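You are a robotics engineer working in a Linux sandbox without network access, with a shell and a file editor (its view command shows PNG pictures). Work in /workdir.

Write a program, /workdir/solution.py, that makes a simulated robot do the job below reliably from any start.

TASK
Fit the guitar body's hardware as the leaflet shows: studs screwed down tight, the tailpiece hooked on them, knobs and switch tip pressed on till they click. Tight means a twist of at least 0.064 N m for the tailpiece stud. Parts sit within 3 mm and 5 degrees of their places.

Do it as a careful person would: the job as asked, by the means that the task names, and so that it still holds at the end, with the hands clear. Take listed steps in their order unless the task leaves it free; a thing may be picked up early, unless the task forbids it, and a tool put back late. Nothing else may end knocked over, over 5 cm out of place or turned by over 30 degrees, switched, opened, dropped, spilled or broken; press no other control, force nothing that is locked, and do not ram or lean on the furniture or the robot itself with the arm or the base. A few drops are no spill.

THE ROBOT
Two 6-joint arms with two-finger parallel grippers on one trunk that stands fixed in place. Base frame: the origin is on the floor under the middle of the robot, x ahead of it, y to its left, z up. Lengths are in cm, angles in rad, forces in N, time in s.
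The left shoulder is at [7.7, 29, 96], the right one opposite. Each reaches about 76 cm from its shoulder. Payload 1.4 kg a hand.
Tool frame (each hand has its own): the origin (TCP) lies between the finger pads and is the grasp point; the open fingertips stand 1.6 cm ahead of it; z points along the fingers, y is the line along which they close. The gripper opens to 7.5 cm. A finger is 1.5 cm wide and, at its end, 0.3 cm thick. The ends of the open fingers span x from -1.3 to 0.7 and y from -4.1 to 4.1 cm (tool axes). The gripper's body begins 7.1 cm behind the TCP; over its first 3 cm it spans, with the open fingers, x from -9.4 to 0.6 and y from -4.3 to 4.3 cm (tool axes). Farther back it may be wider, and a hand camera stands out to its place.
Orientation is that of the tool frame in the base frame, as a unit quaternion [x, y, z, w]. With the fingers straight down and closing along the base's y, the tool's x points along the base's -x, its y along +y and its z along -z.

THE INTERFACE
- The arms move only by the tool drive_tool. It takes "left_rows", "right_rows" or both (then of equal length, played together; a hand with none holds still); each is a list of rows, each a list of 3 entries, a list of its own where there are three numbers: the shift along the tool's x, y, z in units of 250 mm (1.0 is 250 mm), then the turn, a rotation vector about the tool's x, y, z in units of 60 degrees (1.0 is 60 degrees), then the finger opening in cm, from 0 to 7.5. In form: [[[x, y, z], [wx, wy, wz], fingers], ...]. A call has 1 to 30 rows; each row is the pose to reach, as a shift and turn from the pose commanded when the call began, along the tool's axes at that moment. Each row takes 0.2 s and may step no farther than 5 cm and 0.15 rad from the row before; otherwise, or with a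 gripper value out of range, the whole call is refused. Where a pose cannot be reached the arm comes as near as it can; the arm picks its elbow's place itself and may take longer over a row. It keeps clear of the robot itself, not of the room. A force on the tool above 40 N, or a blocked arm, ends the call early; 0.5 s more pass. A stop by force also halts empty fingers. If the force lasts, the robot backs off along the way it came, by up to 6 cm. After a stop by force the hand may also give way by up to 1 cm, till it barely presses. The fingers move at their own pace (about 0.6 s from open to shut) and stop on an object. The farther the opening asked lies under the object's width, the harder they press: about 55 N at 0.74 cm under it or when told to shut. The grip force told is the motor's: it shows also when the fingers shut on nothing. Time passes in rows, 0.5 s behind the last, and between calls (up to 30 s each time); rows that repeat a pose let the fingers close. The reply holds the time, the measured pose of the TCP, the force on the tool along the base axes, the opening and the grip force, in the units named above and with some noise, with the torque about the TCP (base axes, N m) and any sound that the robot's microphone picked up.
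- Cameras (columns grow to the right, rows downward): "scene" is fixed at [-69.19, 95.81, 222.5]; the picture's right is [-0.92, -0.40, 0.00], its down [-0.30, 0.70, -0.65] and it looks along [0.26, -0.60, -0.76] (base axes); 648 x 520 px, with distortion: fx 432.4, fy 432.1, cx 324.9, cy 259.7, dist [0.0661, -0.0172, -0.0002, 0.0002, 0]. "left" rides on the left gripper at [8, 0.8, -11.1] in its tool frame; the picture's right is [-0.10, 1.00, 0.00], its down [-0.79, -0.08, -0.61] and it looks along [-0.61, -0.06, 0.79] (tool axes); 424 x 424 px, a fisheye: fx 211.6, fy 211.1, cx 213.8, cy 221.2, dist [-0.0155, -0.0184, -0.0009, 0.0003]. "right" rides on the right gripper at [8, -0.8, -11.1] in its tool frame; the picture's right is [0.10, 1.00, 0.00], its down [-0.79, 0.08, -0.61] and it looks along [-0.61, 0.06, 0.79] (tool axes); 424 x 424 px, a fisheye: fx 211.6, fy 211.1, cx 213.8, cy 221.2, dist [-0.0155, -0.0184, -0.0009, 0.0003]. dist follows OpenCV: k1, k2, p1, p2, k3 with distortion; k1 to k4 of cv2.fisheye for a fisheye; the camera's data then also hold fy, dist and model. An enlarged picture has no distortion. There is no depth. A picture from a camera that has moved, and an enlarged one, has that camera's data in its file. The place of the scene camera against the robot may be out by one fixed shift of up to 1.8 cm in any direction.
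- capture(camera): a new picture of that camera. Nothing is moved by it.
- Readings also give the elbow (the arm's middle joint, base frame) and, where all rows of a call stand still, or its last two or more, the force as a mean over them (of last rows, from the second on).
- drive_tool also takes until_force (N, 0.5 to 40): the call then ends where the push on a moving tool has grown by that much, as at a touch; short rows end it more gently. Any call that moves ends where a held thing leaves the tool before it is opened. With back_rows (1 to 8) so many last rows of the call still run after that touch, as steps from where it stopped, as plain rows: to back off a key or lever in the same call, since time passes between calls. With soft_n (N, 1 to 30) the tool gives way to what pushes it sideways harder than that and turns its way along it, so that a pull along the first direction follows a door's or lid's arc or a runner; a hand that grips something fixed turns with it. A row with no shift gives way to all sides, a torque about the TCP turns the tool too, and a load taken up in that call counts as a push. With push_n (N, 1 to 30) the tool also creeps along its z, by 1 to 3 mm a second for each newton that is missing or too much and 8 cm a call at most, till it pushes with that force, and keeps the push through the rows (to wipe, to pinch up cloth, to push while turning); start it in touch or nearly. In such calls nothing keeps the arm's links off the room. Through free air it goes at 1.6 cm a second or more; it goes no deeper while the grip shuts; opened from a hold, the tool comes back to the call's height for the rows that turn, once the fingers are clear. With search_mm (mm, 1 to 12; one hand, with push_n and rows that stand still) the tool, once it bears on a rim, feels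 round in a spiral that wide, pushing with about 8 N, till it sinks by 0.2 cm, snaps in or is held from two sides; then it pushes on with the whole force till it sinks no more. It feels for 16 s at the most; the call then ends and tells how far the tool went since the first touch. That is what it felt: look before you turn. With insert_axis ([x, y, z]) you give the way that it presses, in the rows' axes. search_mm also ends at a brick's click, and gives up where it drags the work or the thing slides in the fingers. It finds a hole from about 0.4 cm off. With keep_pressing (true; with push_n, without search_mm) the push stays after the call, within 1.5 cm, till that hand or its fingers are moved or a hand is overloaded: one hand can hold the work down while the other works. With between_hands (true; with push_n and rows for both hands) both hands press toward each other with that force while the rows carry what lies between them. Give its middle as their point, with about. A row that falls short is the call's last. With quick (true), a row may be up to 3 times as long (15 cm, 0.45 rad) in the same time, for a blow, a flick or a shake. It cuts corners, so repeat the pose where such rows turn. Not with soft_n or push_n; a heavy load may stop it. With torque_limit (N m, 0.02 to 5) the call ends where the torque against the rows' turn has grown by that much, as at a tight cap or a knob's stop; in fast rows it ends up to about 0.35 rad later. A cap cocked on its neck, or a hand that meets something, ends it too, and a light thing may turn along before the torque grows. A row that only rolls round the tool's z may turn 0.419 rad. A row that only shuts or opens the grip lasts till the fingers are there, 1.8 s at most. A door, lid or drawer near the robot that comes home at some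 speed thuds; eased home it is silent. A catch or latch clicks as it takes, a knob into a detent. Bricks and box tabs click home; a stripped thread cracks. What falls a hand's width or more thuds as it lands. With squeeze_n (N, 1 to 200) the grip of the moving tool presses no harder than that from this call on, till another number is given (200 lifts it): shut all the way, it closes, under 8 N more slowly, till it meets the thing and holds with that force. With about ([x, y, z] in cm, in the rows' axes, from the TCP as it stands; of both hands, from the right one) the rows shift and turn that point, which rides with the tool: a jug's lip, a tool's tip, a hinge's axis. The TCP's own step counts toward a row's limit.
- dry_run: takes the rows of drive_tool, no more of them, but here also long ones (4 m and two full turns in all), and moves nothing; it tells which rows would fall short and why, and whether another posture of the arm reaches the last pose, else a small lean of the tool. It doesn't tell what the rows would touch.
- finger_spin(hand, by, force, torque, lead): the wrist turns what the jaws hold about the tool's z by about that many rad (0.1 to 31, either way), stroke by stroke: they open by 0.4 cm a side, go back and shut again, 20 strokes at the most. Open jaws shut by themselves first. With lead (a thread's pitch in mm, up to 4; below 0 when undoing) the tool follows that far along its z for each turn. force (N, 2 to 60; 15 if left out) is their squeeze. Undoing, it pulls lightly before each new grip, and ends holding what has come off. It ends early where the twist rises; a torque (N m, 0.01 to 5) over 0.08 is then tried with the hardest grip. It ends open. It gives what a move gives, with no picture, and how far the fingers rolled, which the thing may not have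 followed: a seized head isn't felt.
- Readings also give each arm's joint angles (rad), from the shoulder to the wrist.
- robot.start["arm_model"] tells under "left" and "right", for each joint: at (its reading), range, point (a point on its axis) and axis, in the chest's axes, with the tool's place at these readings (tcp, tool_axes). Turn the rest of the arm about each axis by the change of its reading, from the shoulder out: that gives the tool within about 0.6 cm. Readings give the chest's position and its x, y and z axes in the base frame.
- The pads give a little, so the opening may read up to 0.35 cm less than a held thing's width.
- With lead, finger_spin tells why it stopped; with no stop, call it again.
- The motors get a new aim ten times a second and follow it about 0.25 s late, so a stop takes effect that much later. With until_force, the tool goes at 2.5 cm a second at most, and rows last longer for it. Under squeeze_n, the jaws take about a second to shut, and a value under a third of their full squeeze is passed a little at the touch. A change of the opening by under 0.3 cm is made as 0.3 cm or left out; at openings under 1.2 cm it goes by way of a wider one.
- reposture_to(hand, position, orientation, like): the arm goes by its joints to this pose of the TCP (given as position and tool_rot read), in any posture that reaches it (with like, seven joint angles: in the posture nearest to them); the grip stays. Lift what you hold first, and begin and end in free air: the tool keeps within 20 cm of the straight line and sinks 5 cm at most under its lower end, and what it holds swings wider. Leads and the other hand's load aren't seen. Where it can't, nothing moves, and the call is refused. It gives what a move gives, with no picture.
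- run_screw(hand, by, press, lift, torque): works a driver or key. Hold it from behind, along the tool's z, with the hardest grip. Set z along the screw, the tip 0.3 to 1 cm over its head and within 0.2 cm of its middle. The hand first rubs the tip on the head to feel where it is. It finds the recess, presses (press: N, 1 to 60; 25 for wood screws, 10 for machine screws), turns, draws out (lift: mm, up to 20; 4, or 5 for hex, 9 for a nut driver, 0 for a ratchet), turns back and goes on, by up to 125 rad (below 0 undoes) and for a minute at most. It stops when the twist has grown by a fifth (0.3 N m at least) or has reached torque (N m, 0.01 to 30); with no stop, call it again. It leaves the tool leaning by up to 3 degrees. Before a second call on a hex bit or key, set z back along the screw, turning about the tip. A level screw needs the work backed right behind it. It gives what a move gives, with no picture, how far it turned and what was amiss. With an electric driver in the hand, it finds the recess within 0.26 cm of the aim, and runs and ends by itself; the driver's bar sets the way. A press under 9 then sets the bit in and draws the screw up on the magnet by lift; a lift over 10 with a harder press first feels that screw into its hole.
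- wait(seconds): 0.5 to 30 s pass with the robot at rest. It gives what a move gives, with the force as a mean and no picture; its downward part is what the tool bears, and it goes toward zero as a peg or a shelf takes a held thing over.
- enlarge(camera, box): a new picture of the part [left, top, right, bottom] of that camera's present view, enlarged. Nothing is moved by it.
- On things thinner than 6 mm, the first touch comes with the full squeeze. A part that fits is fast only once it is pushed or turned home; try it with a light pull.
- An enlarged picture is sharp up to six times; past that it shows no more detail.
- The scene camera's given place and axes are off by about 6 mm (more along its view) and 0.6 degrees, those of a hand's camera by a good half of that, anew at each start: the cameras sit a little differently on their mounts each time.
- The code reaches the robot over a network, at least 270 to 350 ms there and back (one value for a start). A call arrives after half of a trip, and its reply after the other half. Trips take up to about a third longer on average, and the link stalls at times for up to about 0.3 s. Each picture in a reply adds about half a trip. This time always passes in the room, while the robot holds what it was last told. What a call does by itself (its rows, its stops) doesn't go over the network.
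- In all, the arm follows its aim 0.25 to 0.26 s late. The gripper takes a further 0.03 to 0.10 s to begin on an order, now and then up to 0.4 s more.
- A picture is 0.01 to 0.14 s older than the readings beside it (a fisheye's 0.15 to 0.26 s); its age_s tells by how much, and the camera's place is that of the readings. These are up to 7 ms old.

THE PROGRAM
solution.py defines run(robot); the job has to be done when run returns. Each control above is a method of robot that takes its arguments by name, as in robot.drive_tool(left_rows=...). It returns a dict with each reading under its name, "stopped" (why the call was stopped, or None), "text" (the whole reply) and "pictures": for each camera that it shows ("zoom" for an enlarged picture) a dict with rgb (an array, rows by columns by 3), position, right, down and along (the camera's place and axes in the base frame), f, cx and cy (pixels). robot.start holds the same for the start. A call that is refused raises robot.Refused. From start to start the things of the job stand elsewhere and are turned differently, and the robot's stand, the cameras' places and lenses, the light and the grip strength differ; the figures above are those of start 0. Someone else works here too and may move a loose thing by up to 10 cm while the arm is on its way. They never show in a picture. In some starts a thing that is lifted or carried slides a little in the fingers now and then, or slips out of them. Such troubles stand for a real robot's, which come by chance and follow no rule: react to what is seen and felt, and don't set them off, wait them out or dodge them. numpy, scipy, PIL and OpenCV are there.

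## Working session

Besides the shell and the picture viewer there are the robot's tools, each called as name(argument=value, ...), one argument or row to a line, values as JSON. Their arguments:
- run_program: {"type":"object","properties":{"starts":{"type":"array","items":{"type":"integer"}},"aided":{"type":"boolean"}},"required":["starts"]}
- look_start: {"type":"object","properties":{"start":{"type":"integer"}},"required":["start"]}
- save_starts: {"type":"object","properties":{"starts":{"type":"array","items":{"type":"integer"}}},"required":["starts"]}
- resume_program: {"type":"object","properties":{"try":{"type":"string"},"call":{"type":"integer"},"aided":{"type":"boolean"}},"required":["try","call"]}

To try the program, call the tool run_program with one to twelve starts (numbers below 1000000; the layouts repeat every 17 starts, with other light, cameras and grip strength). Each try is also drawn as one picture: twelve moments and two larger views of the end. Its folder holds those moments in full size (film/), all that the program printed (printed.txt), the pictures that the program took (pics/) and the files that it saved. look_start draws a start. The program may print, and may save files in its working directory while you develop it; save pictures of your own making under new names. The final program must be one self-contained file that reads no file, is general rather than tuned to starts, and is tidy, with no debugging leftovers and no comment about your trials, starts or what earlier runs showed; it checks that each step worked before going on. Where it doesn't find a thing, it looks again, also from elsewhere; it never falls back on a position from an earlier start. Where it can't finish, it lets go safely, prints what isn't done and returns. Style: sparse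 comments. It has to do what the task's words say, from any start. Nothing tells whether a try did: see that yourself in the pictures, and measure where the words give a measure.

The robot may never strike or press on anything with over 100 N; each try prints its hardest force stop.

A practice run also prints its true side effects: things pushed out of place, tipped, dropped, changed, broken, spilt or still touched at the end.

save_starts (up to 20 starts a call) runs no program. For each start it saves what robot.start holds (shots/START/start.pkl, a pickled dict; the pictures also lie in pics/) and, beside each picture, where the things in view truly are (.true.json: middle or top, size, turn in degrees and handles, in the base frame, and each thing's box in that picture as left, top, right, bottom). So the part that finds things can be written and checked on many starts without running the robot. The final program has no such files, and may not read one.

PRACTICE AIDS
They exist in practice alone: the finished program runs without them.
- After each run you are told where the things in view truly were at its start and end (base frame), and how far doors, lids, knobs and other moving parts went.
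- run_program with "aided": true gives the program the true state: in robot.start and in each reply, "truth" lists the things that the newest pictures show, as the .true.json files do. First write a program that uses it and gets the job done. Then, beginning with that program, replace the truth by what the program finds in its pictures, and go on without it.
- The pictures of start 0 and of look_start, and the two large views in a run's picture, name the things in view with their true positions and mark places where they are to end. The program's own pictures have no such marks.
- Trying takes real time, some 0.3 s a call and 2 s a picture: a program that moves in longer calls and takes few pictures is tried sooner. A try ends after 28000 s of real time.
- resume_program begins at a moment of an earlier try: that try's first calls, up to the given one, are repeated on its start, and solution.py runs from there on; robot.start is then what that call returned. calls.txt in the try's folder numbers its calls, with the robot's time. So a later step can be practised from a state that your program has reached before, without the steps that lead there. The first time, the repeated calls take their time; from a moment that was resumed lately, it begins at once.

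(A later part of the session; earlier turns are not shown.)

```bash
cd /workdir; wc src/*; sed -n 1,420p solution.py
```

```text
   107    383   2775 src/a_geom.py
   128    682   5248 src/b_shape.py
    61    411   3220 src/c_body.py
   163   1041   7915 src/d_shot.py
   160   1006   7436 src/e_chain.py
   216   1331  10959 src/f_arm.py
    24    127   1011 src/g_sight.py
   121   1012   7243 src/h_parts.py
   113    549   4607 src/i_relief.py
   187   1212  10278 src/j_bench.py
   209   1482  11566 src/k_find.py
   134   1029   7804 src/l_plan.py
   315   1891  15631 src/m_work.py
   139    561   5664 src/n_job.py
  2077  12717 101357 total
"""Fits the hardware of a guitar body with two soft arms and their hand cameras.

Everything is planned in the body's frame (cm): z is up and zero on the body's top face,
y runs from the neck to the tail.
"""
import copy
import re
from contextlib import suppress

import cv2
import numpy as np
from scipy.interpolate import CubicSpline
from scipy.spatial.transform import Rotation

inv, norm = np.linalg.inv, np.linalg.norm
X, Y, Z = np.eye(3)
DOWN = np.diag([-1.0, 1.0, -1.0])


class Trouble(Exception):
    """A step went wrong and may be tried again."""


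class Hopeless(Exception):
    """A step can't be done."""


# ---------------------------------------------------------------- geometry

def rot(v):
    return cv2.Rodrigues(np.asarray(v, float))[0]


def turn(axis, degrees):
    a, K = np.radians(degrees)[..., None, None], np.cross(np.eye(3), axis)
    return np.eye(3) + np.sin(a) * K + (1 - np.cos(a)) * K @ K


def log(R):
    return Rotation.from_matrix(R).as_rotvec()


def unit(v):
    v = np.asarray(v, float)
    return v / np.maximum(norm(v, axis=-1, keepdims=True), 1e-12)


def pose(p=(0, 0, 0), R=np.eye(3)):
    T = np.zeros(np.broadcast_shapes(np.shape(p)[:-1], R.shape[:-2]) + (4, 4))
    T[..., :3, :3], T[..., :3, 3], T[..., 3, 3] = R, p, 1
    return T


def raised(T, height):
    return pose(np.multiply.outer(height, Z)) @ T


def apply(T, P):
    return np.asarray(P, float) @ T[:3, :3].T + T[:3, 3]


def placed(T, points):
    """The same points under each of many poses."""
    return points @ np.swapaxes(T[..., :3, :3], -1, -2) + T[..., None, :3, 3]


def moved(T, x, pivot=None):
    """T shifted by x[:3] and turned by x[3:] about the pivot, both in outer axes."""
    c = T[:3, 3] if pivot is None else pivot
    R = rot(x[3:])
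    return pose(c + R @ (T[:3, 3] - c) + x[:3], R @ T[:3, :3])


def gap(A, B):
    """The shift and turn that take pose A to pose B."""
    return np.r_[B[:3, 3] - A[:3, 3], log(B[:3, :3] @ A[:3, :3].T)]


def swing(a, b):
    """The smallest rotation that takes direction a to direction b."""
    c = np.cross(a, b)
    if norm(c) < 1e-9:
        return np.eye(3) if np.dot(a, b) > 0 else rot(np.pi * unit(np.cross(a, [1, 2, 3])))
    return rot(unit(c) * np.arctan2(norm(c), np.dot(a, b)))


def angle(a, b):
    return np.degrees(np.arccos(np.clip((unit(a) * unit(b)).sum(-1), -1, 1)))


def heading(v):
    return np.degrees(np.arctan2(v[1], v[0]))


def level(degrees):
    return turn(Z, degrees) @ X


def grid(low, high, step, z):
    x, y = np.meshgrid(np.arange(low[0], high[0], step), np.arange(low[1], high[1], step), indexing='ij')
    return np.stack([x, y, np.full_like(x, z, float)], -1)


def combinations(*values):
    return [v.ravel() for v in np.meshgrid(*values, indexing='ij')]


# ---------------------------------------------------------------- shapes
# edges(eye) gives the visible edge samples of a shape as an array of (point, tangent, outward).

def ring(r, z, n):
    a = (np.arange(n) + 0.5) * 2 * np.pi / n
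    out = np.c_[np.cos(a), np.sin(a), 0 * a]
    return np.stack([r * out + z * Z, np.cross(Z, out), out], 1)


def stroke(a, b, out, step):
    a, b = np.asarray(a, float), np.asarray(b, float)
    n = max(1, round(norm(b - a) / step))
    points = a + (b - a) * ((np.arange(n) + 0.5) / n)[:, None]
    return np.stack([points, np.tile(unit(b - a), (n, 1)), np.tile(out, (n, 1))], 1)


def loop(corners, z, step):
    """Samples along a polygon that runs anticlockwise."""
    c = np.c_[corners, np.full(len(corners), z)]
    return np.vstack([stroke(a, b, unit(np.cross(b - a, Z)), step) for a, b in zip(c, np.roll(c, -1, 0))])


def rounded(length, width, r, n=4):
    a = np.concatenate([(k + np.linspace(0, 1, n + 1 if r else 1)) * np.pi / 2 for k in range(4)])
    centres = np.repeat([[1, 1], [-1, 1], [-1, -1], [1, -1]], len(a) // 4, 0) * [length / 2 - r, width / 2 - r]
    points = centres + r * np.c_[np.cos(a), np.sin(a)]
    return points[norm(points - np.roll(points, 1, 0), axis=1) > 1e-6]


class Solid:
    def unhidden(self, samples, eye):
        steps = np.geomspace(0.03, self.span, 24)[:, None]
        points = samples[:, None, 0] + unit(eye - samples[:, 0])[:, None] * steps
        return samples[~self.inside(points).any(1)]

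    def edges(self, eye):
        return self.unhidden(self.all_edges(eye), eye)


class Lathe(Solid):
    """A solid of revolution about z; the profile is a list of (radius, z) with rising z."""

    def __init__(self, profile, rims, step=0.12):
        self.r, self.z = np.array(profile, float).T
        self.step = step
        self.rims = np.vstack([ring(r, z, max(8, round(2 * np.pi * r / step))) for r, z in rims])
        self.rims[:, 2] += np.sign(self.rims[:, :1, 2] - self.z.mean()) * Z
        self.span = np.hypot(2 * self.r.max(), np.ptp(self.z))
        self.points = np.vstack([ring(r, z, 16)[:, 0] for r, z in profile])

    def inside(self, P):
        return (norm(P[..., :2], axis=-1) < np.interp(P[..., 2], self.z, self.r, 0, 0) - 0.005)

    def all_edges(self, eye):
        found = [self.rims]
        for r0, z0, r1, z1 in zip(self.r, self.z, self.r[1:], self.z[1:]):
            if z1 - z0 > 0.08:
                cos = (r0 + (r1 - r0) / (z1 - z0) * (eye[2] - z0)) / (norm(eye[:2]) + 1e-9)
                for side in (-1, 1) if abs(cos) < 0.95 else ():
                    out = level(heading(eye) + side * np.degrees(np.arccos(cos)))
                    found.append(stroke(r0 * out + z0 * Z, r1 * out + z1 * Z, out, self.step))
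        return np.vstack(found)


class Prism(Solid):
    """A convex polygon drawn up from z0 to z1."""

    def __init__(self, corners, z0, z1, step=0.3, foot=True):
        corners = np.asarray(corners, float)
        self.z0, self.z1 = z0, z1
        self.rims = np.vstack([loop(corners, z, step) + [[0, 0, 0], [0, 0, 0], [0, 0, up]]
                               for z, up in ((z1, 1), (z0, -1))[:1 + foot]])
        self.corners, self.step = corners, step
        self.normals = unit((np.roll(corners, -1, 0) - corners) @ [[0, -1], [1, 0]])
        self.limits = (self.normals * corners).sum(1)
        self.points = np.vstack([np.c_[corners, np.full(len(corners), z)] for z in (z0, z1)])
        self.span = norm(np.ptp(self.points, axis=0))

    def inside(self, P):
        within = (P[..., :2] @ self.normals.T < self.limits - 0.005).all(-1)
        return within & (P[..., 2] > self.z0 + 0.005) & (P[..., 2] < self.z1 - 0.005)

    def all_edges(self, eye):
        front = self.normals @ eye[:2] > self.limits
        sides = [stroke(np.r_[self.corners[i], self.z0], np.r_[self.corners[i], self.z1],
                        np.r_[self.normals[i] + self.normals[i - 1], 0], self.step)
                 for i in np.flatnonzero(front != np.roll(front, 1))]
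        return np.vstack([self.rims] + sides)


class Group(Solid):
    def __init__(self, *solids, marks=np.zeros((0, 3, 3))):
        self.solids, self.marks = solids, marks
        self.points = np.vstack([s.points for s in solids])
        self.span = norm(np.ptp(self.points, axis=0))

    def inside(self, P):
        return np.any([s.inside(P) for s in self.solids], 0)

    def all_edges(self, eye):
        return np.vstack([s.all_edges(eye) for s in self.solids] + [self.marks])


class Placed(Solid):
    def __init__(self, solid, T):
        self.solid, self.T, self.back = solid, T, inv(T)
        self.points, self.span = apply(T, solid.points), solid.span

    def inside(self, P):
        return self.solid.inside(apply(self.back, P))

    def all_edges(self, eye):
        return carried(self.T, self.solid.all_edges(apply(self.back, eye)))


def block(low, high, step=0.15):
    centre, size = np.add(low, high) / 2, np.abs(np.subtract(high, low))
    return Prism(rounded(size[0], size[1], 0) + centre[:2], low[2], high[2], step)


def carried(T, samples):
    return samples @ T[:3, :3].T + [T[:3, 3], [0, 0, 0], [0, 0, 0]]


def shifted(samples, at):
    return samples + [np.r_[at, 0][:3], [0, 0, 0], [0, 0, 0]]


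# ---------------------------------------------------------------- the guitar body

TABLE, MAT, RAILS = -4.4, -4.2, -2.1
CAVITIES = np.array([[0, -9.22], [0, -0.40]])
POSTS = np.array([[-3.715, 4.216], [3.715, 4.216]])
BUSHINGS = np.array([[4.113, 8.828], [-4.113, 8.828]])
POTS = np.array([[-9.233, 2.205], [-11.236, 7.42], [-9.625, 12.83]])
SWITCH = np.array([-9.018, -12.536])
OUTLINE = np.array([
    (3.68, -17.72), (3.88, -16.10), (4.55, -15.12), (5.71, -15.06), (6.64, -16.05), (8.15, -17.74),
    (9.40, -18.87), (10.55, -18.64), (11.54, -17.52), (12.14, -15.78), (12.19, -13.13), (11.39, -10.03),
    (10.21, -6.83), (10.01, -4.09), (10.72, -1.62), (12.65, 1.33), (14.14, 4.74), (14.93, 7.97),
    (14.72, 10.96), (13.81, 13.68), (12.15, 15.83), (9.72, 17.34), (6.51, 18.50), (2.85, 18.96),
    (-1.44, 19.00), (-5.41, 18.72), (-8.81, 17.77), (-11.51, 16.33), (-13.41, 14.41), (-14.49, 11.94),
    (-14.99, 8.92), (-14.48, 5.76), (-13.17, 2.30), (-11.25, -0.75), (-10.09, -3.26), (-10.05, -5.73),
    (-10.96, -8.73), (-11.84, -11.59), (-11.70, -14.03), (-11.08, -15.77), (-9.87, -16.85), (-8.69, -17.11),
    (-7.40, -16.17), (-6.20, -14.92), (-5.20, -14.03), (-4.19, -14.44), (-3.71, -15.56), (-3.70, -17.72),
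])

POST = Lathe([(0.79, 0.45), (0.79, 0.7), (0.2, 0.7), (0.2, 1.49), (0.1, 1.64)], [(0.79, 0.7), (0.1, 1.64)], 0.25)
BUSHING = Lathe([(0.625, 0), (0.625, 0.12)], [(0.625, 0.12), (0.42, 0.12)], 0.2)
POT = Group(Prism(ring(0.72, 0, 6)[:, 0, :2] @ turn(Z, 30)[:2, :2], 0, 0.31, 0.25, foot=False),
            Lathe([(0.295, 0.31), (0.295, 1.26), (0.207, 1.43)], [(0.207, 1.43)], 0.2))
LEVER = Lathe([(0.8, 0), (0.8, 0.18), (0.5, 0.18), (0.5, 0.76), (0.18, 0.76), (0.18, 1.76), (0.1, 1.91)],
              [(0.8, 0.18), (0.5, 0.76)], 0.2)


class Body:
    def __init__(self):
        curve = CubicSpline(np.arange(len(OUTLINE)), np.c_[OUTLINE, np.zeros(len(OUTLINE))])
        t = np.arange(0, len(OUTLINE) - 1, 0.25)
        self.rim, self.along = curve(t), unit(curve(t, 1))
        self.out = np.cross(self.along, Z)
        self.fittings = [(at, shape) for places, shape in
                         ((POSTS, POST), (BUSHINGS, BUSHING), (POTS, POT), ([SWITCH], LEVER)) for at in places]
        self.cavities = [shifted(loop(rounded(8.71, 3.6, 0.72, 2), 0, 0.5), at) * [[1], [1], [-1]] for at in CAVITIES]
        self.mat = loop(rounded(32, 40, 0), MAT, 1.2)
        self.plan = np.zeros((400, 480), np.uint8)
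        cv2.fillPoly(self.plan, [np.round(self.rim[:, 1::-1] * 10 + [240, 200]).astype(np.int32)], 1)
        x, y = np.mgrid[-20:20:0.1, -24:24:0.1]
        hollow = (abs(x) < 4.4) & (y < 1.5) & (abs(y - CAVITIES[:, 1].mean()) > 2.6)
        self.inland = cv2.distanceTransform(self.plan * ~hollow, cv2.DIST_L2, 5) / 10

    def flat(self, P):
        """How far points are from the edge of the top face and from its hollows."""
        i = np.clip(np.round(P[..., :2] * 10 + [200, 240]).astype(int), 0, [399, 479])
        return self.inland[i[..., 0], i[..., 1]]

    def covers(self, P):
        i = np.clip(np.round(P[..., :2] * 10 + [200, 240]).astype(int), 0, [399, 479])
        return self.plan[i[..., 0], i[..., 1]] > 0

    def outline(self, eye, radius=0.45):
        """The skyline of the rounded top edge, where the wall faces away from the eye."""
        view = self.rim - radius * (self.out + Z) - eye
        away = (view * self.out).sum(1)
        normal = unit(self.out * -view[:, 2:] + Z * away[:, None])
        samples = np.stack([view + eye + radius * normal, self.along, normal], 1)
        return samples[(away > 0.5) & ~self.covers(self.rim + unit(view * [1, 1, 0]) * 1.5)]

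    def edges(self, eye):
        toward = eye - self.mat[:, 0]
        rise = np.linspace(0.3, -MAT + 0.6, 6)[:, None, None] / toward[:, 2:]
        mat = self.mat[~self.covers(self.mat[:, 0] + toward * rise).any(0)]
        fittings = [shifted(shape.edges(eye - np.r_[at, 0]), at) for at, shape in self.fittings]
        return np.vstack([self.outline(eye), mat] + self.cavities + fittings)


# ---------------------------------------------------------------- pictures

def sample(image, u):
    u = np.asarray(u, np.float32)
    flat = u.reshape(-1, 2)
    flat = np.pad(flat, ((0, -len(flat) % 256 or 256), (0, 0))).reshape(-1, 256, 2)
    values = cv2.remap(image, flat, None, cv2.INTER_LINEAR, borderMode=cv2.BORDER_REPLICATE)
    return values.reshape((-1,) + image.shape[2:])[:u.size // 2].reshape(u.shape[:-1] + image.shape[2:])


class Shot:
    """A picture and the pose T of the camera that took it."""

    def __init__(self, picture, T):
        self.T = T
        self.k = np.array(picture['dist']) if picture.get('model') == 'fisheye' else None
        self.f = np.array([picture['f'], picture.get('fy', picture['f'])])
        self.c = np.array([picture['cx'], picture['cy']]) - (0 if self.k is None else 0.5)
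        self.rgb = cv2.GaussianBlur(picture['rgb'].astype(np.float32), (0, 0), 0.8)
        self.size = np.array(self.rgb.shape[1::-1])
        self.seen = np.zeros(self.rgb.shape[:2], np.float32)
        self.seen[3:-3, 3:-3] = 1
        if self.k is not None:
            self.seen *= norm(self.pixels() - self.c, axis=-1) < 0.93 * self.f[0]

    @property
    def eye(self):
        return self.T[:3, 3]

    def pixels(self):
        return np.stack(np.meshgrid(np.arange(self.size[0]), np.arange(self.size[1])), -1)

    def project(self, P):
        C = (np.asarray(P, float) - self.eye) @ self.T[:3, :3]
        if self.k is None:
            return C[..., :2] / np.maximum(C[..., 2:], 0.05) * self.f + self.c
        r = norm(C[..., :2], axis=-1, keepdims=True) + 1e-9
        t = np.minimum(np.arctan2(r, C[..., 2:]), 1.6)
        return C[..., :2] / r * t * np.polyval(np.r_[self.k[::-1], 1], t * t) * self.f + self.c

    def ray(self, u):
        x = (np.asarray(u, float) - self.c) / self.f
        r = t = norm(x, axis=-1, keepdims=True) + 1e-9
        if self.k is None:
            t = np.arctan(r)
        else:
            for _ in range(6):
                t = np.minimum(r / np.polyval(np.r_[self.k[::-1], 1], t * t), 1.6)
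        return np.concatenate([x / r * np.sin(t), np.cos(t)], -1) @ self.T[:3, :3].T

    def on_level(self, u, z):
        d = self.ray(u)
        return self.eye + d * (z - self.eye[2]) / np.minimum(d[..., 2:], -0.02)

    def scale(self, P):
        """Pixels per cm at a point."""
        across = unit(np.cross(P - self.eye, self.T[:3, 1]))
        return norm(self.project(P + 0.01 * across) - self.project(P), axis=-1) * 100

    def shows(self, P):
        return sample(self.seen, self.project(P)) > 0.99

    def block(self, points, margin=2):
        """Marks the convex hull of some points as hidden."""
        points = np.asarray(points, float)
        if self.k is not None:
            step = np.linspace(0, 1, 5)[:, None, None, None]
            few = points[::1 + len(points) // 24]
            points = np.vstack([points, (few * step + few[:, None] * (1 - step)).reshape(-1, 3)])
        points = points[(points - self.eye) @ self.T[:3, 2] > 0.5]
        if len(points) > 2:
            hull = cv2.convexHull(np.round(np.clip(self.project(points), -9000, 9000)).astype(np.int32))
            cv2.fillConvexPoly(self.seen, hull, 0)
            cv2.polylines(self.seen, [hull], True, 0, 2 * int(margin) + 1)

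    def plan(self, P):
        """The logarithm of the colours, with the hues stressed, over a grid of points; and which of them show."""
        middle = P[len(P) // 2, len(P) // 2]
        u, blur = self.project(P), 0.4 * self.scale(middle) * norm(P[1, 0] - P[0, 0])
        colour = np.log(30 + sample(cv2.GaussianBlur(self.rgb, (0, 0), blur) if blur > 0.6 else self.rgb, u))
        return 2.5 * colour - 1.5 * colour.mean(-1, keepdims=True), sample(self.seen, u)

    def teal(self):
        r, g = self.rgb[..., 0], self.rgb[..., 1]
        return 250 * np.clip((g - r) / (g + r + 25), -0.02, 0.2)


def match(samples, shot, reach, channel=None):
    """Seeks an edge across each sample. With a channel, it must fall toward the outside."""
    P = samples[:, 0]
    u = shot.project(P)
    along = unit(shot.project(P + 0.01 * samples[:, 1]) - u)
    n = along[:, ::-1] * [1, -1]
    n *= np.where((n * (shot.project(P + 0.01 * samples[:, 2]) - u)).sum(1) < 0, -1, 1)[:, None]
    offset = np.arange(-np.ceil(reach) - 1.5, np.ceil(reach) + 1.6, 0.5)
    line = u[:, None] + n[:, None] * offset[:, None]
    image = shot.rgb if channel is None else channel
    profile = sum(sample(image, line + k * along[:, None]) for k in (-1.2, 0, 1.2)) / 3
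    rise = profile[:, 2:] - profile[:, :-2]
    if channel is None:
        strength = 100 * norm(rise, axis=2) / (40 + profile[:, 1:-1].mean(2))
    else:
        strength = -rise
    a, b, c, offset = strength[:, :-2], strength[:, 1:-1], strength[:, 2:], offset[2:-2]
    clear = sample(shot.seen, line[:, 2:-2]) > 0.99
    peak = (b >= a) & (b > c) & (b > 3.5) & clear
    score = peak * np.sqrt(np.clip(b, 0, 25)) * np.exp(-0.5 * (offset / (0.7 * reach)) ** 2)
    i, k = np.arange(len(u)), score.argmax(1)
    a, b, c = a[i, k], b[i, k], c[i, k]
    shift = offset[k] + np.clip(0.25 * (a - c) / np.minimum(a - 2 * b + c, -1e-6), -0.25, 0.25)
    return u + n * shift[:, None], n, (score[i, k] > 0) * np.minimum(b / 10, 1)


class Fit:
    """Moves a shape's pose T until its edges lie on those of the pictures.

    The prior is a covariance (or six deviations) of the shift and of the turn about the pivot.
```

```bash
cd /workdir; cat src/m_work.py src/n_job.py
```

```text
# ---------------------------------------------------------------- handling

TIPS = np.array([0, 0, 1.5])
# The height at which a part meets its fitting, how far it must sink to be in, and how far it sinks freely.
FEEDS = {PICKUP: (0, 0.5, 1.05), STUD: (0.12, 0.15, 0.3), TAILPIECE: (0.14, 0, 0), BRIDGE: (1.64, 0.5, 0.9),
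         KNOB: (1.43, 0.35, 0.8), TIP: (1.91, 0.35, 0.56)}


def height_on(part, T, goal):
    """How far above its goal a part sits on its fitting; None if it isn't on it."""
    error = gap(goal, part.nearest(T, goal))
    askew = np.degrees(norm(error[3:5 if part.round else 6]))
    lean, height = (9, 1.05) if part.round else (4, 0.27)
    return error[2] if norm(error[:2]) < 0.25 and askew < lean and -0.4 < error[2] < height else None


class Handler(Finder):
    def close_up(self, thing):
        return thing.centre, 1.2 + 1.2 * thing.part.shape.span

    def rake(self, thing):
        """Draws a far part nearer with the flat of the shut fingers, which reach farther that way than in a hold."""
        arm, relief = self.nearer(thing.centre), Relief(self.relief(thing).height, thing.centre)
        out, (side, lean) = (thing.centre - arm.cal.shoulder) * [1, 1, 0], combinations((-1, 1), range(41, 60, 3))
        R, back = facing(heading(out) + 90 * side, 0, -side * lean), pose(-3.5 * unit(out))
        end = np.r_[thing.centre[:2], thing.points[:, 2].max() - 0.4] + 1.1 * unit(out)
        H = pose(end - R @ (1.7 * Z), R)
        cost = self.strain(arm, H, 0, relief) + self.strain(arm, back @ H, 0, relief) + lean / 40
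        blocked = relief.at(apply(back, thing.points), 0.5).max() > thing.part.floor(thing.T) + 0.3
        if norm(out) < 58 or blocked or cost.min() == np.inf:
            return False
        H = H[cost.argmin()]
        self.use(arm)
        arm.jaws(0, squeeze_n=20)
        self.travel(arm, raised(H, 2), 1)
        arm.line(raised(H, 0.4))
        arm.feel(H, [0.2, 0.2, 0.1, 3, 3, 5], TIPS)
        note('down', self, arm, H)
        arm.line(back @ H, 1)
        arm.line(raised(arm.tool, 3))
        thing.T, thing.shunned = pose(-1.3 * unit(out)) @ thing.T, []
        return True

    def grab(self, thing, plan):
        part, (cost, arm, K, opening, sound) = thing.part, plan.pick()
        if cost > 15 and self.rake(thing):
            return
        if cost == np.inf:
            self.doubt(thing)
            raise Trouble('no hold of the %s will do' % part.name)
        self.use(arm)
        thing.shunned.append(thing.T @ K)
        arm.jaws(opening)
        hover = 0.35 + thing.points[:, 2].max() - apply(thing.T @ K, Fingers(0).points())[:, 2].min()
        self.travel(arm, raised(thing.T @ K, hover), 1)
        close, relief = self.view(arm, self.close_up(thing))[1], self.relief(thing)
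        fit = self.refit(part, thing.T, [close], looseness(thing.T, 0.25, 3, 0.15), relief, 0.7)
        shown = (close.shows(thing.points) & ~relief.hides(thing.points + 0.15 * Z, close.eye)).mean()
        note('hover', self, thing, close, fit, shown)
        if fit.all_round(close) > (0.25 if shown > 0.9 else 0.35):
            thing.T = part.nearest(fit.T, thing.T)
        elif shown > 0.9:
            raise Trouble('the %s is not under the hand' % part.name)
        H = thing.T @ K
        arm.settle(raised(H, hover), [0.15, 0.15, 0.3, 1, 1, 2], TIPS, 3)
        arm.line(raised(H, 0.2))
        arm.feel(H, [0.08, 0.08, 0.05, 0.7, 0.7, 1.5], TIPS, 4)
        note('down', self, arm, H)
        arm.jaws(0, squeeze_n=part.squeeze)
        if arm.width < 0.6 * part.size.min():
            arm.jaws(opening)
            arm.line(raised(arm.tool, 2))
            raise Trouble('the fingers missed the %s' % part.name)
        T, arm.held, thing.arm, thing.width, thing.sound = thing.T, thing, arm, arm.width, sound
        thing.T = T
        arm.line(raised(arm.tool, 2))
        thing.G = self.squeezed(thing)
        thing.taken, thing.score = thing.shunned.pop(), 1.5
        self.regard(thing, arm.picture(*self.close_up(thing)), 0.15)

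    def squeezed(self, thing):
        """The pose in the hand after the pads have centred the part and turned it flat to themselves."""
        G, part = thing.G, thing.part
        if part.round:
            wide = abs(thing.width - part.size[2]) < abs(thing.width - part.size[0])
            ends = abs(G[1, 2]) > (0.5 if wide else 0.85)
            R = swing(G[:3, 2], np.sign(G[1, 2]) * Y if ends else unit(G[:3, 2] * [1, 0, 1]))
        else:
            R = swing(G[:3, 1], np.sign(G[1, 1]) * Y)
        pivot = apply(G, part.waist * Z)
        G = pose(pivot, R) @ pose(-pivot) @ G
        return pose(-part.centre(G)[1] * Y) @ G

    def regard(self, thing, shot, slack=0.05):
        """Finds the held part in the fingers, where it may have slid."""
        arm, part, T = thing.arm, thing.part, thing.T
        if arm.width < 0.6 * part.size.min():
            self.release(thing, 3)
            self.forget(thing)
        aslant = max(norm(np.cross(T[:3, 2], unit(thing.centre - shot.eye))), 0.15) if part.round else 1
        relief = self.relief()
        prior = spread(arm.tool, [slack, 0.05, slack, 1.5 * aslant, 25 * slack * aslant, 1.5 * aslant])
        fit = self.refit(part, T, [shot], prior, relief, 3 * slack + 0.1)
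        score = fit.all_round(shot)
        note('regard', self, thing, shot, fit, score)
        if score < 0.4:
            prior, pivot = spread(arm.tool, [0.4, 0.1, 0.4, 5, 10, 5]), apply(arm.tool, 1.2 * Z)
            starts = [moved(T, np.r_[arm.tool[:3, :3] @ [x, 0, z], arm.tool[:3, 1] * a], pivot) for x, z, a in
                      zip(*combinations((-0.5, 0, 0.5), (-0.4, 0, 0.4), (-0.5, -0.25, 0, 0.25, 0.5)))]
            other = max((self.refit(part, U, [shot], prior, relief) for U in starts), key=lambda f: f.all_round(shot))
            note('regard', self, thing, shot, other, other.all_round(shot))
            if other.all_round(shot) > max(score + 0.1, 0.45):
                fit, score = other, other.all_round(shot)
        if score > 0.32:
            thing.T = part.nearest(fit.T, T)
        thing.sound &= score > 0.32 and abs(thing.G[1, 2]) < 0.12 and (part.round or abs(thing.G[1, 0]) < 0.12)

    def watch(self, thing):
        self.regard(thing, self.view(thing.arm, self.close_up(thing))[1])

    def release(self, thing, rise=2.5):
        arm = thing.arm
        T, thing.arm, arm.held = thing.T, None, None
        thing.T = T
        arm.jaws(min(max(arm.width, thing.width) + 0.9, 7.5))
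        arm.line(raised(arm.tool, rise))

    def carry(self, thing, T):
        G = thing.G
        self.travel(thing.arm, T @ inv(G), 1)
        self.watch(thing)
        if norm(gap(G, thing.G) * [1, 1, 1, 3, 3, 3]) > 0.5:
            raise Trouble('the %s slid in the fingers' % thing.part.name)

    def holding(self, thing, T):
        """The tool pose that has the held thing at T."""
        return thing.part.nearest(T, thing.T) @ inv(thing.G)

    def lay(self, thing, T):
        """Sets the held thing down on the body's top, to be taken anew."""
        arm = thing.arm
        self.carry(thing, raised(T, 1.2))
        H = self.holding(thing, T)
        H = raised(H, max(0, 0.05 - self.relief().clearance(apply(H, Fingers(arm.width + 0.9).points()), 0).min()))
        arm.line(raised(H, 0.2))
        arm.feel(H, [0.3, 0.3, 0.05, 2, 2, 5], TIPS)
        if thing.part is TIP and T[2, 2] > 0.97:
            arm.push(arm.tool, -3 * Z, thing.G[:3, 3])
            arm.relax()
        note('lay', self, thing)
        self.release(thing)
        thing.eyes = []

    def feed(self, thing, goal):
        """Lowers the held part into or onto its fitting, as far as it goes under a light push."""
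        arm, part = thing.arm, thing.part
        mouth, enough, depth = FEEDS[part]
        fine = np.array([0.04, 0.04, 0.07, 0.8, 0.8, 4 if part.round else 0.3])

        def at(z, offset=0):
            return self.holding(thing, pose(offset + (z - goal[2, 3]) * Z) @ goal)

        self.carry(thing, raised(goal, mouth + 1 - goal[2, 3]))
        across = unit(arm.tool[:3, 1] * [1, 1, 0])
        for a, b in ((0, 0), (1, 0), (-1, 0), (2, 0), (-2, 0), (0, 1), (0, -1))[:5 + 2 * (thing.failures > 0)]:
            offset = 0.11 * (a * np.cross(across, Z) + b * across)
            arm.line(at(mouth + 0.3, offset))
            arm.settle(at(mouth + 0.25, offset), 2 * fine, thing.G[:3, 3], 4)
            self.watch(thing)
            if not thing.sound:
                break
            arm.settle(at(mouth + 0.15, offset), fine, thing.G[:3, 3], 8)
            for z in np.linspace(mouth - 0.1, mouth - depth, 2 + int(depth / 0.3)):
                arm.feel(at(z, offset * (z > mouth - enough)), fine * (1 if z > mouth - enough else 2), thing.G[:3, 3])
                note('feed', self, thing, goal, z)
                if thing.T[2, 3] > z + 0.2:
                    break
            for force in (3, 6):
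                if force == 3 or thing.T[2, 3] > mouth - max(enough, depth - 0.4):
                    arm.push(at(thing.T[2, 3], offset), -force * Z, thing.G[:3, 3])
                    arm.relax()
                    note('feed', self, thing, goal, -force)
            self.watch(thing)
            if thing.T[2, 3] < mouth - enough and norm((thing.T - goal)[:2, 3]) < 0.45:
                if part in CLICKS:
                    self.click(arm, thing, at(thing.T[2, 3]), thing.G[:3, 3], CLICKS[part])
                return self.release(thing)
            arm.line(raised(arm.tool, max(0.1, mouth + 0.3 - thing.T[2, 3])))
        thing.sound = False
        raise Trouble('the %s did not go in' % part.name)

    def click(self, arm, thing, H, point, most):
        """Bears down harder and harder from the pose H, until the thing is heard to snap on.

        A push that is cut short as blocked falls short of its force, so one more may follow.
        """
        arm.heard = ''
        with suppress(Trouble):
            for force in range(7, 38, 6):
                reply = arm.push(raised(H, np.clip(gap(H, arm.tool)[2], -0.6, 0)), -force * Z, point)
                note('press', self, arm, H, force)
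                if 'snap' in arm.heard or force >= most + 6 * bool(reply['stopped']):
                    break
        arm.relax()
        thing.clicked |= 'snap' in arm.heard

    def hook(self, thing, goal):
        """Slides the tailpiece's slots onto the necks of the studs, gently enough not to shift the body."""
        arm, fine = thing.arm, np.array([0.04, 0.1, 0.03, 0.7, 0.4, 0.5])

        def at(y, z):
            return self.holding(thing, pose([0, y, z]) @ goal)

        self.carry(thing, pose([0, 1.7, 1.8]) @ goal)
        for z in (0, 0.07, -0.06, 0.13):
            arm.line(at(1.7, 0.3))
            arm.feel(at(1.6, z + 0.05), 2 * fine, thing.G[:3, 3], 4)
            self.watch(thing)
            arm.feel(at(1.5, z), fine, thing.G[:3, 3], 6)
            with suppress(Trouble):
                for y in (1.15, 0.8, 0.45, 0.1):
                    arm.feel(at(y, z), fine, thing.G[:3, 3])
                    note('feed', self, thing, goal, y)
                    if thing.T[1, 3] > goal[1, 3] + y + 0.3:
                        break
            for force in (2, 4):
                arm.push(at(thing.T[1, 3] - goal[1, 3], z), -force * Y, thing.G[:3, 3])
                note('feed', self, thing, goal, -force)
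            arm.relax()
            self.watch(thing)
            if thing.T[1, 3] < goal[1, 3] + 0.15:
                return self.release(thing)
            arm.line(at(1.7, z), 0.6)
        thing.sound = False
        raise Trouble('the tailpiece did not go on')

    def inspect(self, arm, thing, goal, close=None):
        """How far above its goal a part sits on its fitting."""
        part, relief = thing.part, self.relief(thing)
        close = close or self.view(arm, self.close_up(thing))[1]
        fits = [self.refit(part, raised(goal, height), [close], spread(goal, [0.06, 0.06, 0.3, 2, 2, 1.5]), relief)
                for height in (0, 0.35, 0.7, 1.05)]
        fit = max(fits, key=lambda f: f.all_round(close))
        note('inspect', self, thing, goal, close, fit)
        height = height_on(part, fit.T, goal)
        thing.fitted = height is not None and fit.all_round(close) > (0.5 if part is TIP else 0.33)
        if not thing.fitted:
            raise Trouble('the %s is not seen in its place' % part.name)
        thing.T = fit.T
        return height

    def screw(self, thing, goal):
        """Turns a stud down, stroke by stroke, until the wrist's lag and torque show twice that the fingers slip."""
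        options, relief = [], self.relief(thing)
        for arm in self.arms:
            out = heading(goal[:3, 3] - arm.cal.shoulder)
            for lean in (0, 3, 6, 9, 12):
                R = turn(level(out - 90), lean) @ facing(out + np.linspace(97, -97, 10), 0)
                H = pose(goal[:3, 3] + 1.47 * Z - R @ [-0.05, 0, 1.7], R)
                options.append((np.minimum(self.strain(arm, H, 2.6, relief), 50).mean() + lean / 8, arm, H))
        _, arm, H = min(options, key=lambda o: o[0])
        self.use(arm)
        arm.jaws(2.6)
        self.travel(arm, raised(H[0], 2.2), 1)
        height, twists, tight = max(self.inspect(arm, thing, goal), 0), thing.twists, False
        arm.line(raised(H[0], height))
        arm.settle(raised(H[0], height), [0.12, 0.12, 0.1, 2, 2, 5], TIPS, 3)

        def stroke(poses, **options):
            path = [arm.q]
            for T in poses:
                path.append(arm.reach(T, path[-1], arm.way))
            reply = arm.follow(path[2:], quick=True, **options)
            note('stroke', self, arm, options)
            return np.inf if reply['stopped'] else 10 * (arm.q[5] - arm.aim[5]) + arm.twist

        for _ in range(18):
            arm.jaws(0, squeeze_n=30)
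            if arm.width < 0.9:
                break
            lower = max(height - 0.068, 0)
            twists.append(stroke(raised(H, np.linspace(height, lower, len(H)) - 0.08), free=False))
            height, tight = lower, len(twists) > 1 and min(twists[-2:]) > np.clip(min(twists) + 0.26, 0.42, 0.57)
            if tight:
                break
            arm.jaws(2.6)
            stroke(raised(H[::-1], height))
        arm.jaws(2.6)
        arm.line(raised(arm.tool, 2.5))
        return self.inspect(arm, thing, goal) < 0.22 and tight

    def press(self, thing, goal):
        """Presses on a part with shut fingers until it clicks."""
        R = facing(*combinations(range(-180, 180, 15), (-12, -6, 0)))
        H, relief, options = hand(apply(goal, thing.part.size * Z), R, 0), self.relief(thing), []
        for arm in self.arms:
            cost = self.strain(arm, H, 0, relief, 37) + 5 * abs(R[:, 2, 0]) + shunning(H, thing.shunned)
            cost += (arm is not self.busy) + max(norm(goal[:3, 3] - arm.cal.shoulder) - 45, 0) / 4
            options.append((cost.min(), arm, H[cost.argmin()]))
        _, arm, H = min(options, key=lambda o: o[0])
        self.use(arm)
        thing.shunned.append(H)
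        arm.jaws(0, squeeze_n=20)
        self.travel(arm, raised(H, 3), 1)
        height = max(self.inspect(arm, thing, goal), 0.1)
        if thing.clicked and height < 0.3:
            return True
        arm.line(raised(H, height + 0.3))
        arm.settle(raised(H, height + 0.15), [0.06, 0.06, 0.1, 2, 2, 5], TIPS, 5)
        arm.feel(raised(H, height - 0.1), [0.06, 0.06, 0.1, 2, 2, 5], TIPS, 2)
        self.click(arm, thing, raised(H, height), TIPS, 37)
        arm.line(raised(H, 3))
        return self.inspect(arm, thing, goal) < (0.3 if thing.clicked else 0.05)


# ---------------------------------------------------------------- the job

class Seat:
    """A place on the body, the thing meant for it, and whether that has been made fast there."""

    def __init__(self, part, at, z):
        self.part, self.goal, self.thing, self.plan, self.fast = part, pose(np.r_[at, z]), None, None, False

    @property
    def done(self):
        return self.fast and self.thing.fitted


class Fitter(Handler):
    def __init__(self, robot):
        super().__init__(robot)
        self.seats = [Seat(part, at, z) for part, places, z in (
            (PICKUP, CAVITIES, -1.2), (STUD, BUSHINGS, -0.92), (TAILPIECE, [(0, 8.92)], 0.14),
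            (BRIDGE, [POSTS.mean(0)], 0.7), (KNOB, POTS, 0.31), (TIP, [SWITCH], 0.76)) for at in places]

    def sits(self, thing, goal):
        """Whether a thing is on its fitting, by a look from one side or another."""
        for _ in range(2):
            arm, distance = self.nearer(goal[:3, 3]), 13 + 0.6 * thing.part.shape.span
            self.use(arm)
            self.travel(arm, self.viewpoint(arm, thing.part.centre(goal), distance, 1, thing.eyes[-2:]))
            thing.eyes.append(arm.camera[:3, 3])
            with suppress(Trouble):
                self.inspect(arm, thing, goal)
                return True
        return False

    def fetch(self, seat):
        """Takes up a thing for a seat, unless the last one turns out to sit there."""
        last = thing = seat.thing
        if not (last in self.things and last.near(seat.goal[:3, 3], 2)):
            thing = seat.thing = self.find(seat.part, last.centre if last else self.busy.tool[:3, 3])
        if thing.near(seat.goal[:3, 3], 1) and self.sits(thing, seat.goal):
            return
        self.locate(thing)
        thing.fitted = height_on(seat.part, thing.T, seat.goal) is not None
        if not thing.fitted:
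            if thing is not last or not seat.plan:
                mouth, _, depth = FEEDS[seat.part]
                seat.plan = Plan(self, thing, pose(np.r_[seat.goal[:2, 3], mouth - depth]))
            seat.fast = thing.clicked = False
            self.grab(thing, seat.plan)

    def advance(self, seat):
        """Takes the next step toward filling a seat."""
        thing, part = seat.thing, seat.part
        if thing and thing.arm:
            arm, (T, final) = thing.arm, seat.plan.place()
            if not final:
                return self.lay(thing, T)
            (self.hook if part is TAILPIECE else self.feed)(thing, T)
            thing.fitted = True
            if thing.clicked or not part.round:
                seat.fast = self.inspect(arm, thing, seat.goal) < 0.3
        elif thing and thing.fitted:
            seat.fast = not part.round or (self.screw if part is STUD else self.press)(thing, seat.goal)
        else:
            self.fetch(seat)

    def fill(self, seat):
        patience = 45
        while not seat.done:
            patience -= 1
            if patience < 0:
                raise Hopeless('the %s would not go into its place' % seat.part.name)
            try:
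                if self.blind > 1:
                    self.reorient(self.busy)
                self.advance(seat)
            except (Trouble, ValueError, cv2.error) as trouble:
                print('Trying again:', trouble)
                patience -= 2
                self.recover(seat.thing)

    def recover(self, thing):
        if thing:
            thing.failures += 1
            thing.eyes.append(self.busy.camera[:3, 3])
        if thing in self.things and thing.failures > 1 and thing.score < 0.57 and not thing.fitted:
            self.things.remove(thing)
            self.duds += [thing.centre] * 2
        if thing and thing.arm:
            with suppress(Trouble):
                thing.arm.jaws(0)
                self.watch(thing)

    def review(self):
        """Looks whether everything is still in its place."""
        for side in (0, 1):
            seats = [seat for seat in self.seats if (seat.goal[1, 3] > 1) == side]
            arm, middle = self.busy, np.mean([seat.goal[:3, 3] for seat in seats], 0)
            with suppress(Trouble):
                self.travel(arm, self.viewpoint(arm, middle, 24, 8))
                self.view(arm)
            for seat in seats:
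                with suppress(Trouble):
                    self.inspect(arm, seat.thing, seat.goal, arm.picture(*self.close_up(seat.thing)))

    def work(self):
        self.survey()
        for seat in self.seats:
            self.fill(seat)
        self.review()
        for seat in self.seats:
            self.fill(seat)

    def leave(self):
        """Puts down whatever is still held and takes both hands away."""
        for seat in self.seats:
            thing = seat.thing
            if thing and thing.arm:
                thing.sound = False
                with suppress(Trouble):
                    self.lay(thing, seat.plan.place()[0])
            if thing and thing.arm:
                with suppress(Trouble):
                    drop = self.relief().clearance(thing.points, 0).min()
                    thing.arm.line(raised(thing.arm.tool, -max(drop - 0.2, 0)))
                    self.release(thing)
        for arm in self.arms:
            for _ in range(2):
                with suppress(Trouble):
                    self.park(arm)


def run(robot):
    fitter = Fitter(robot)
    try:
        fitter.work()
    except Exception as reason:
        print('Giving up:', reason)
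    fitter.leave()
    undone = [seat.part.name for seat in fitter.seats if not seat.done]
    print('Not fitted: ' + ', '.join(undone) if undone else 'All the hardware is fitted.')
```

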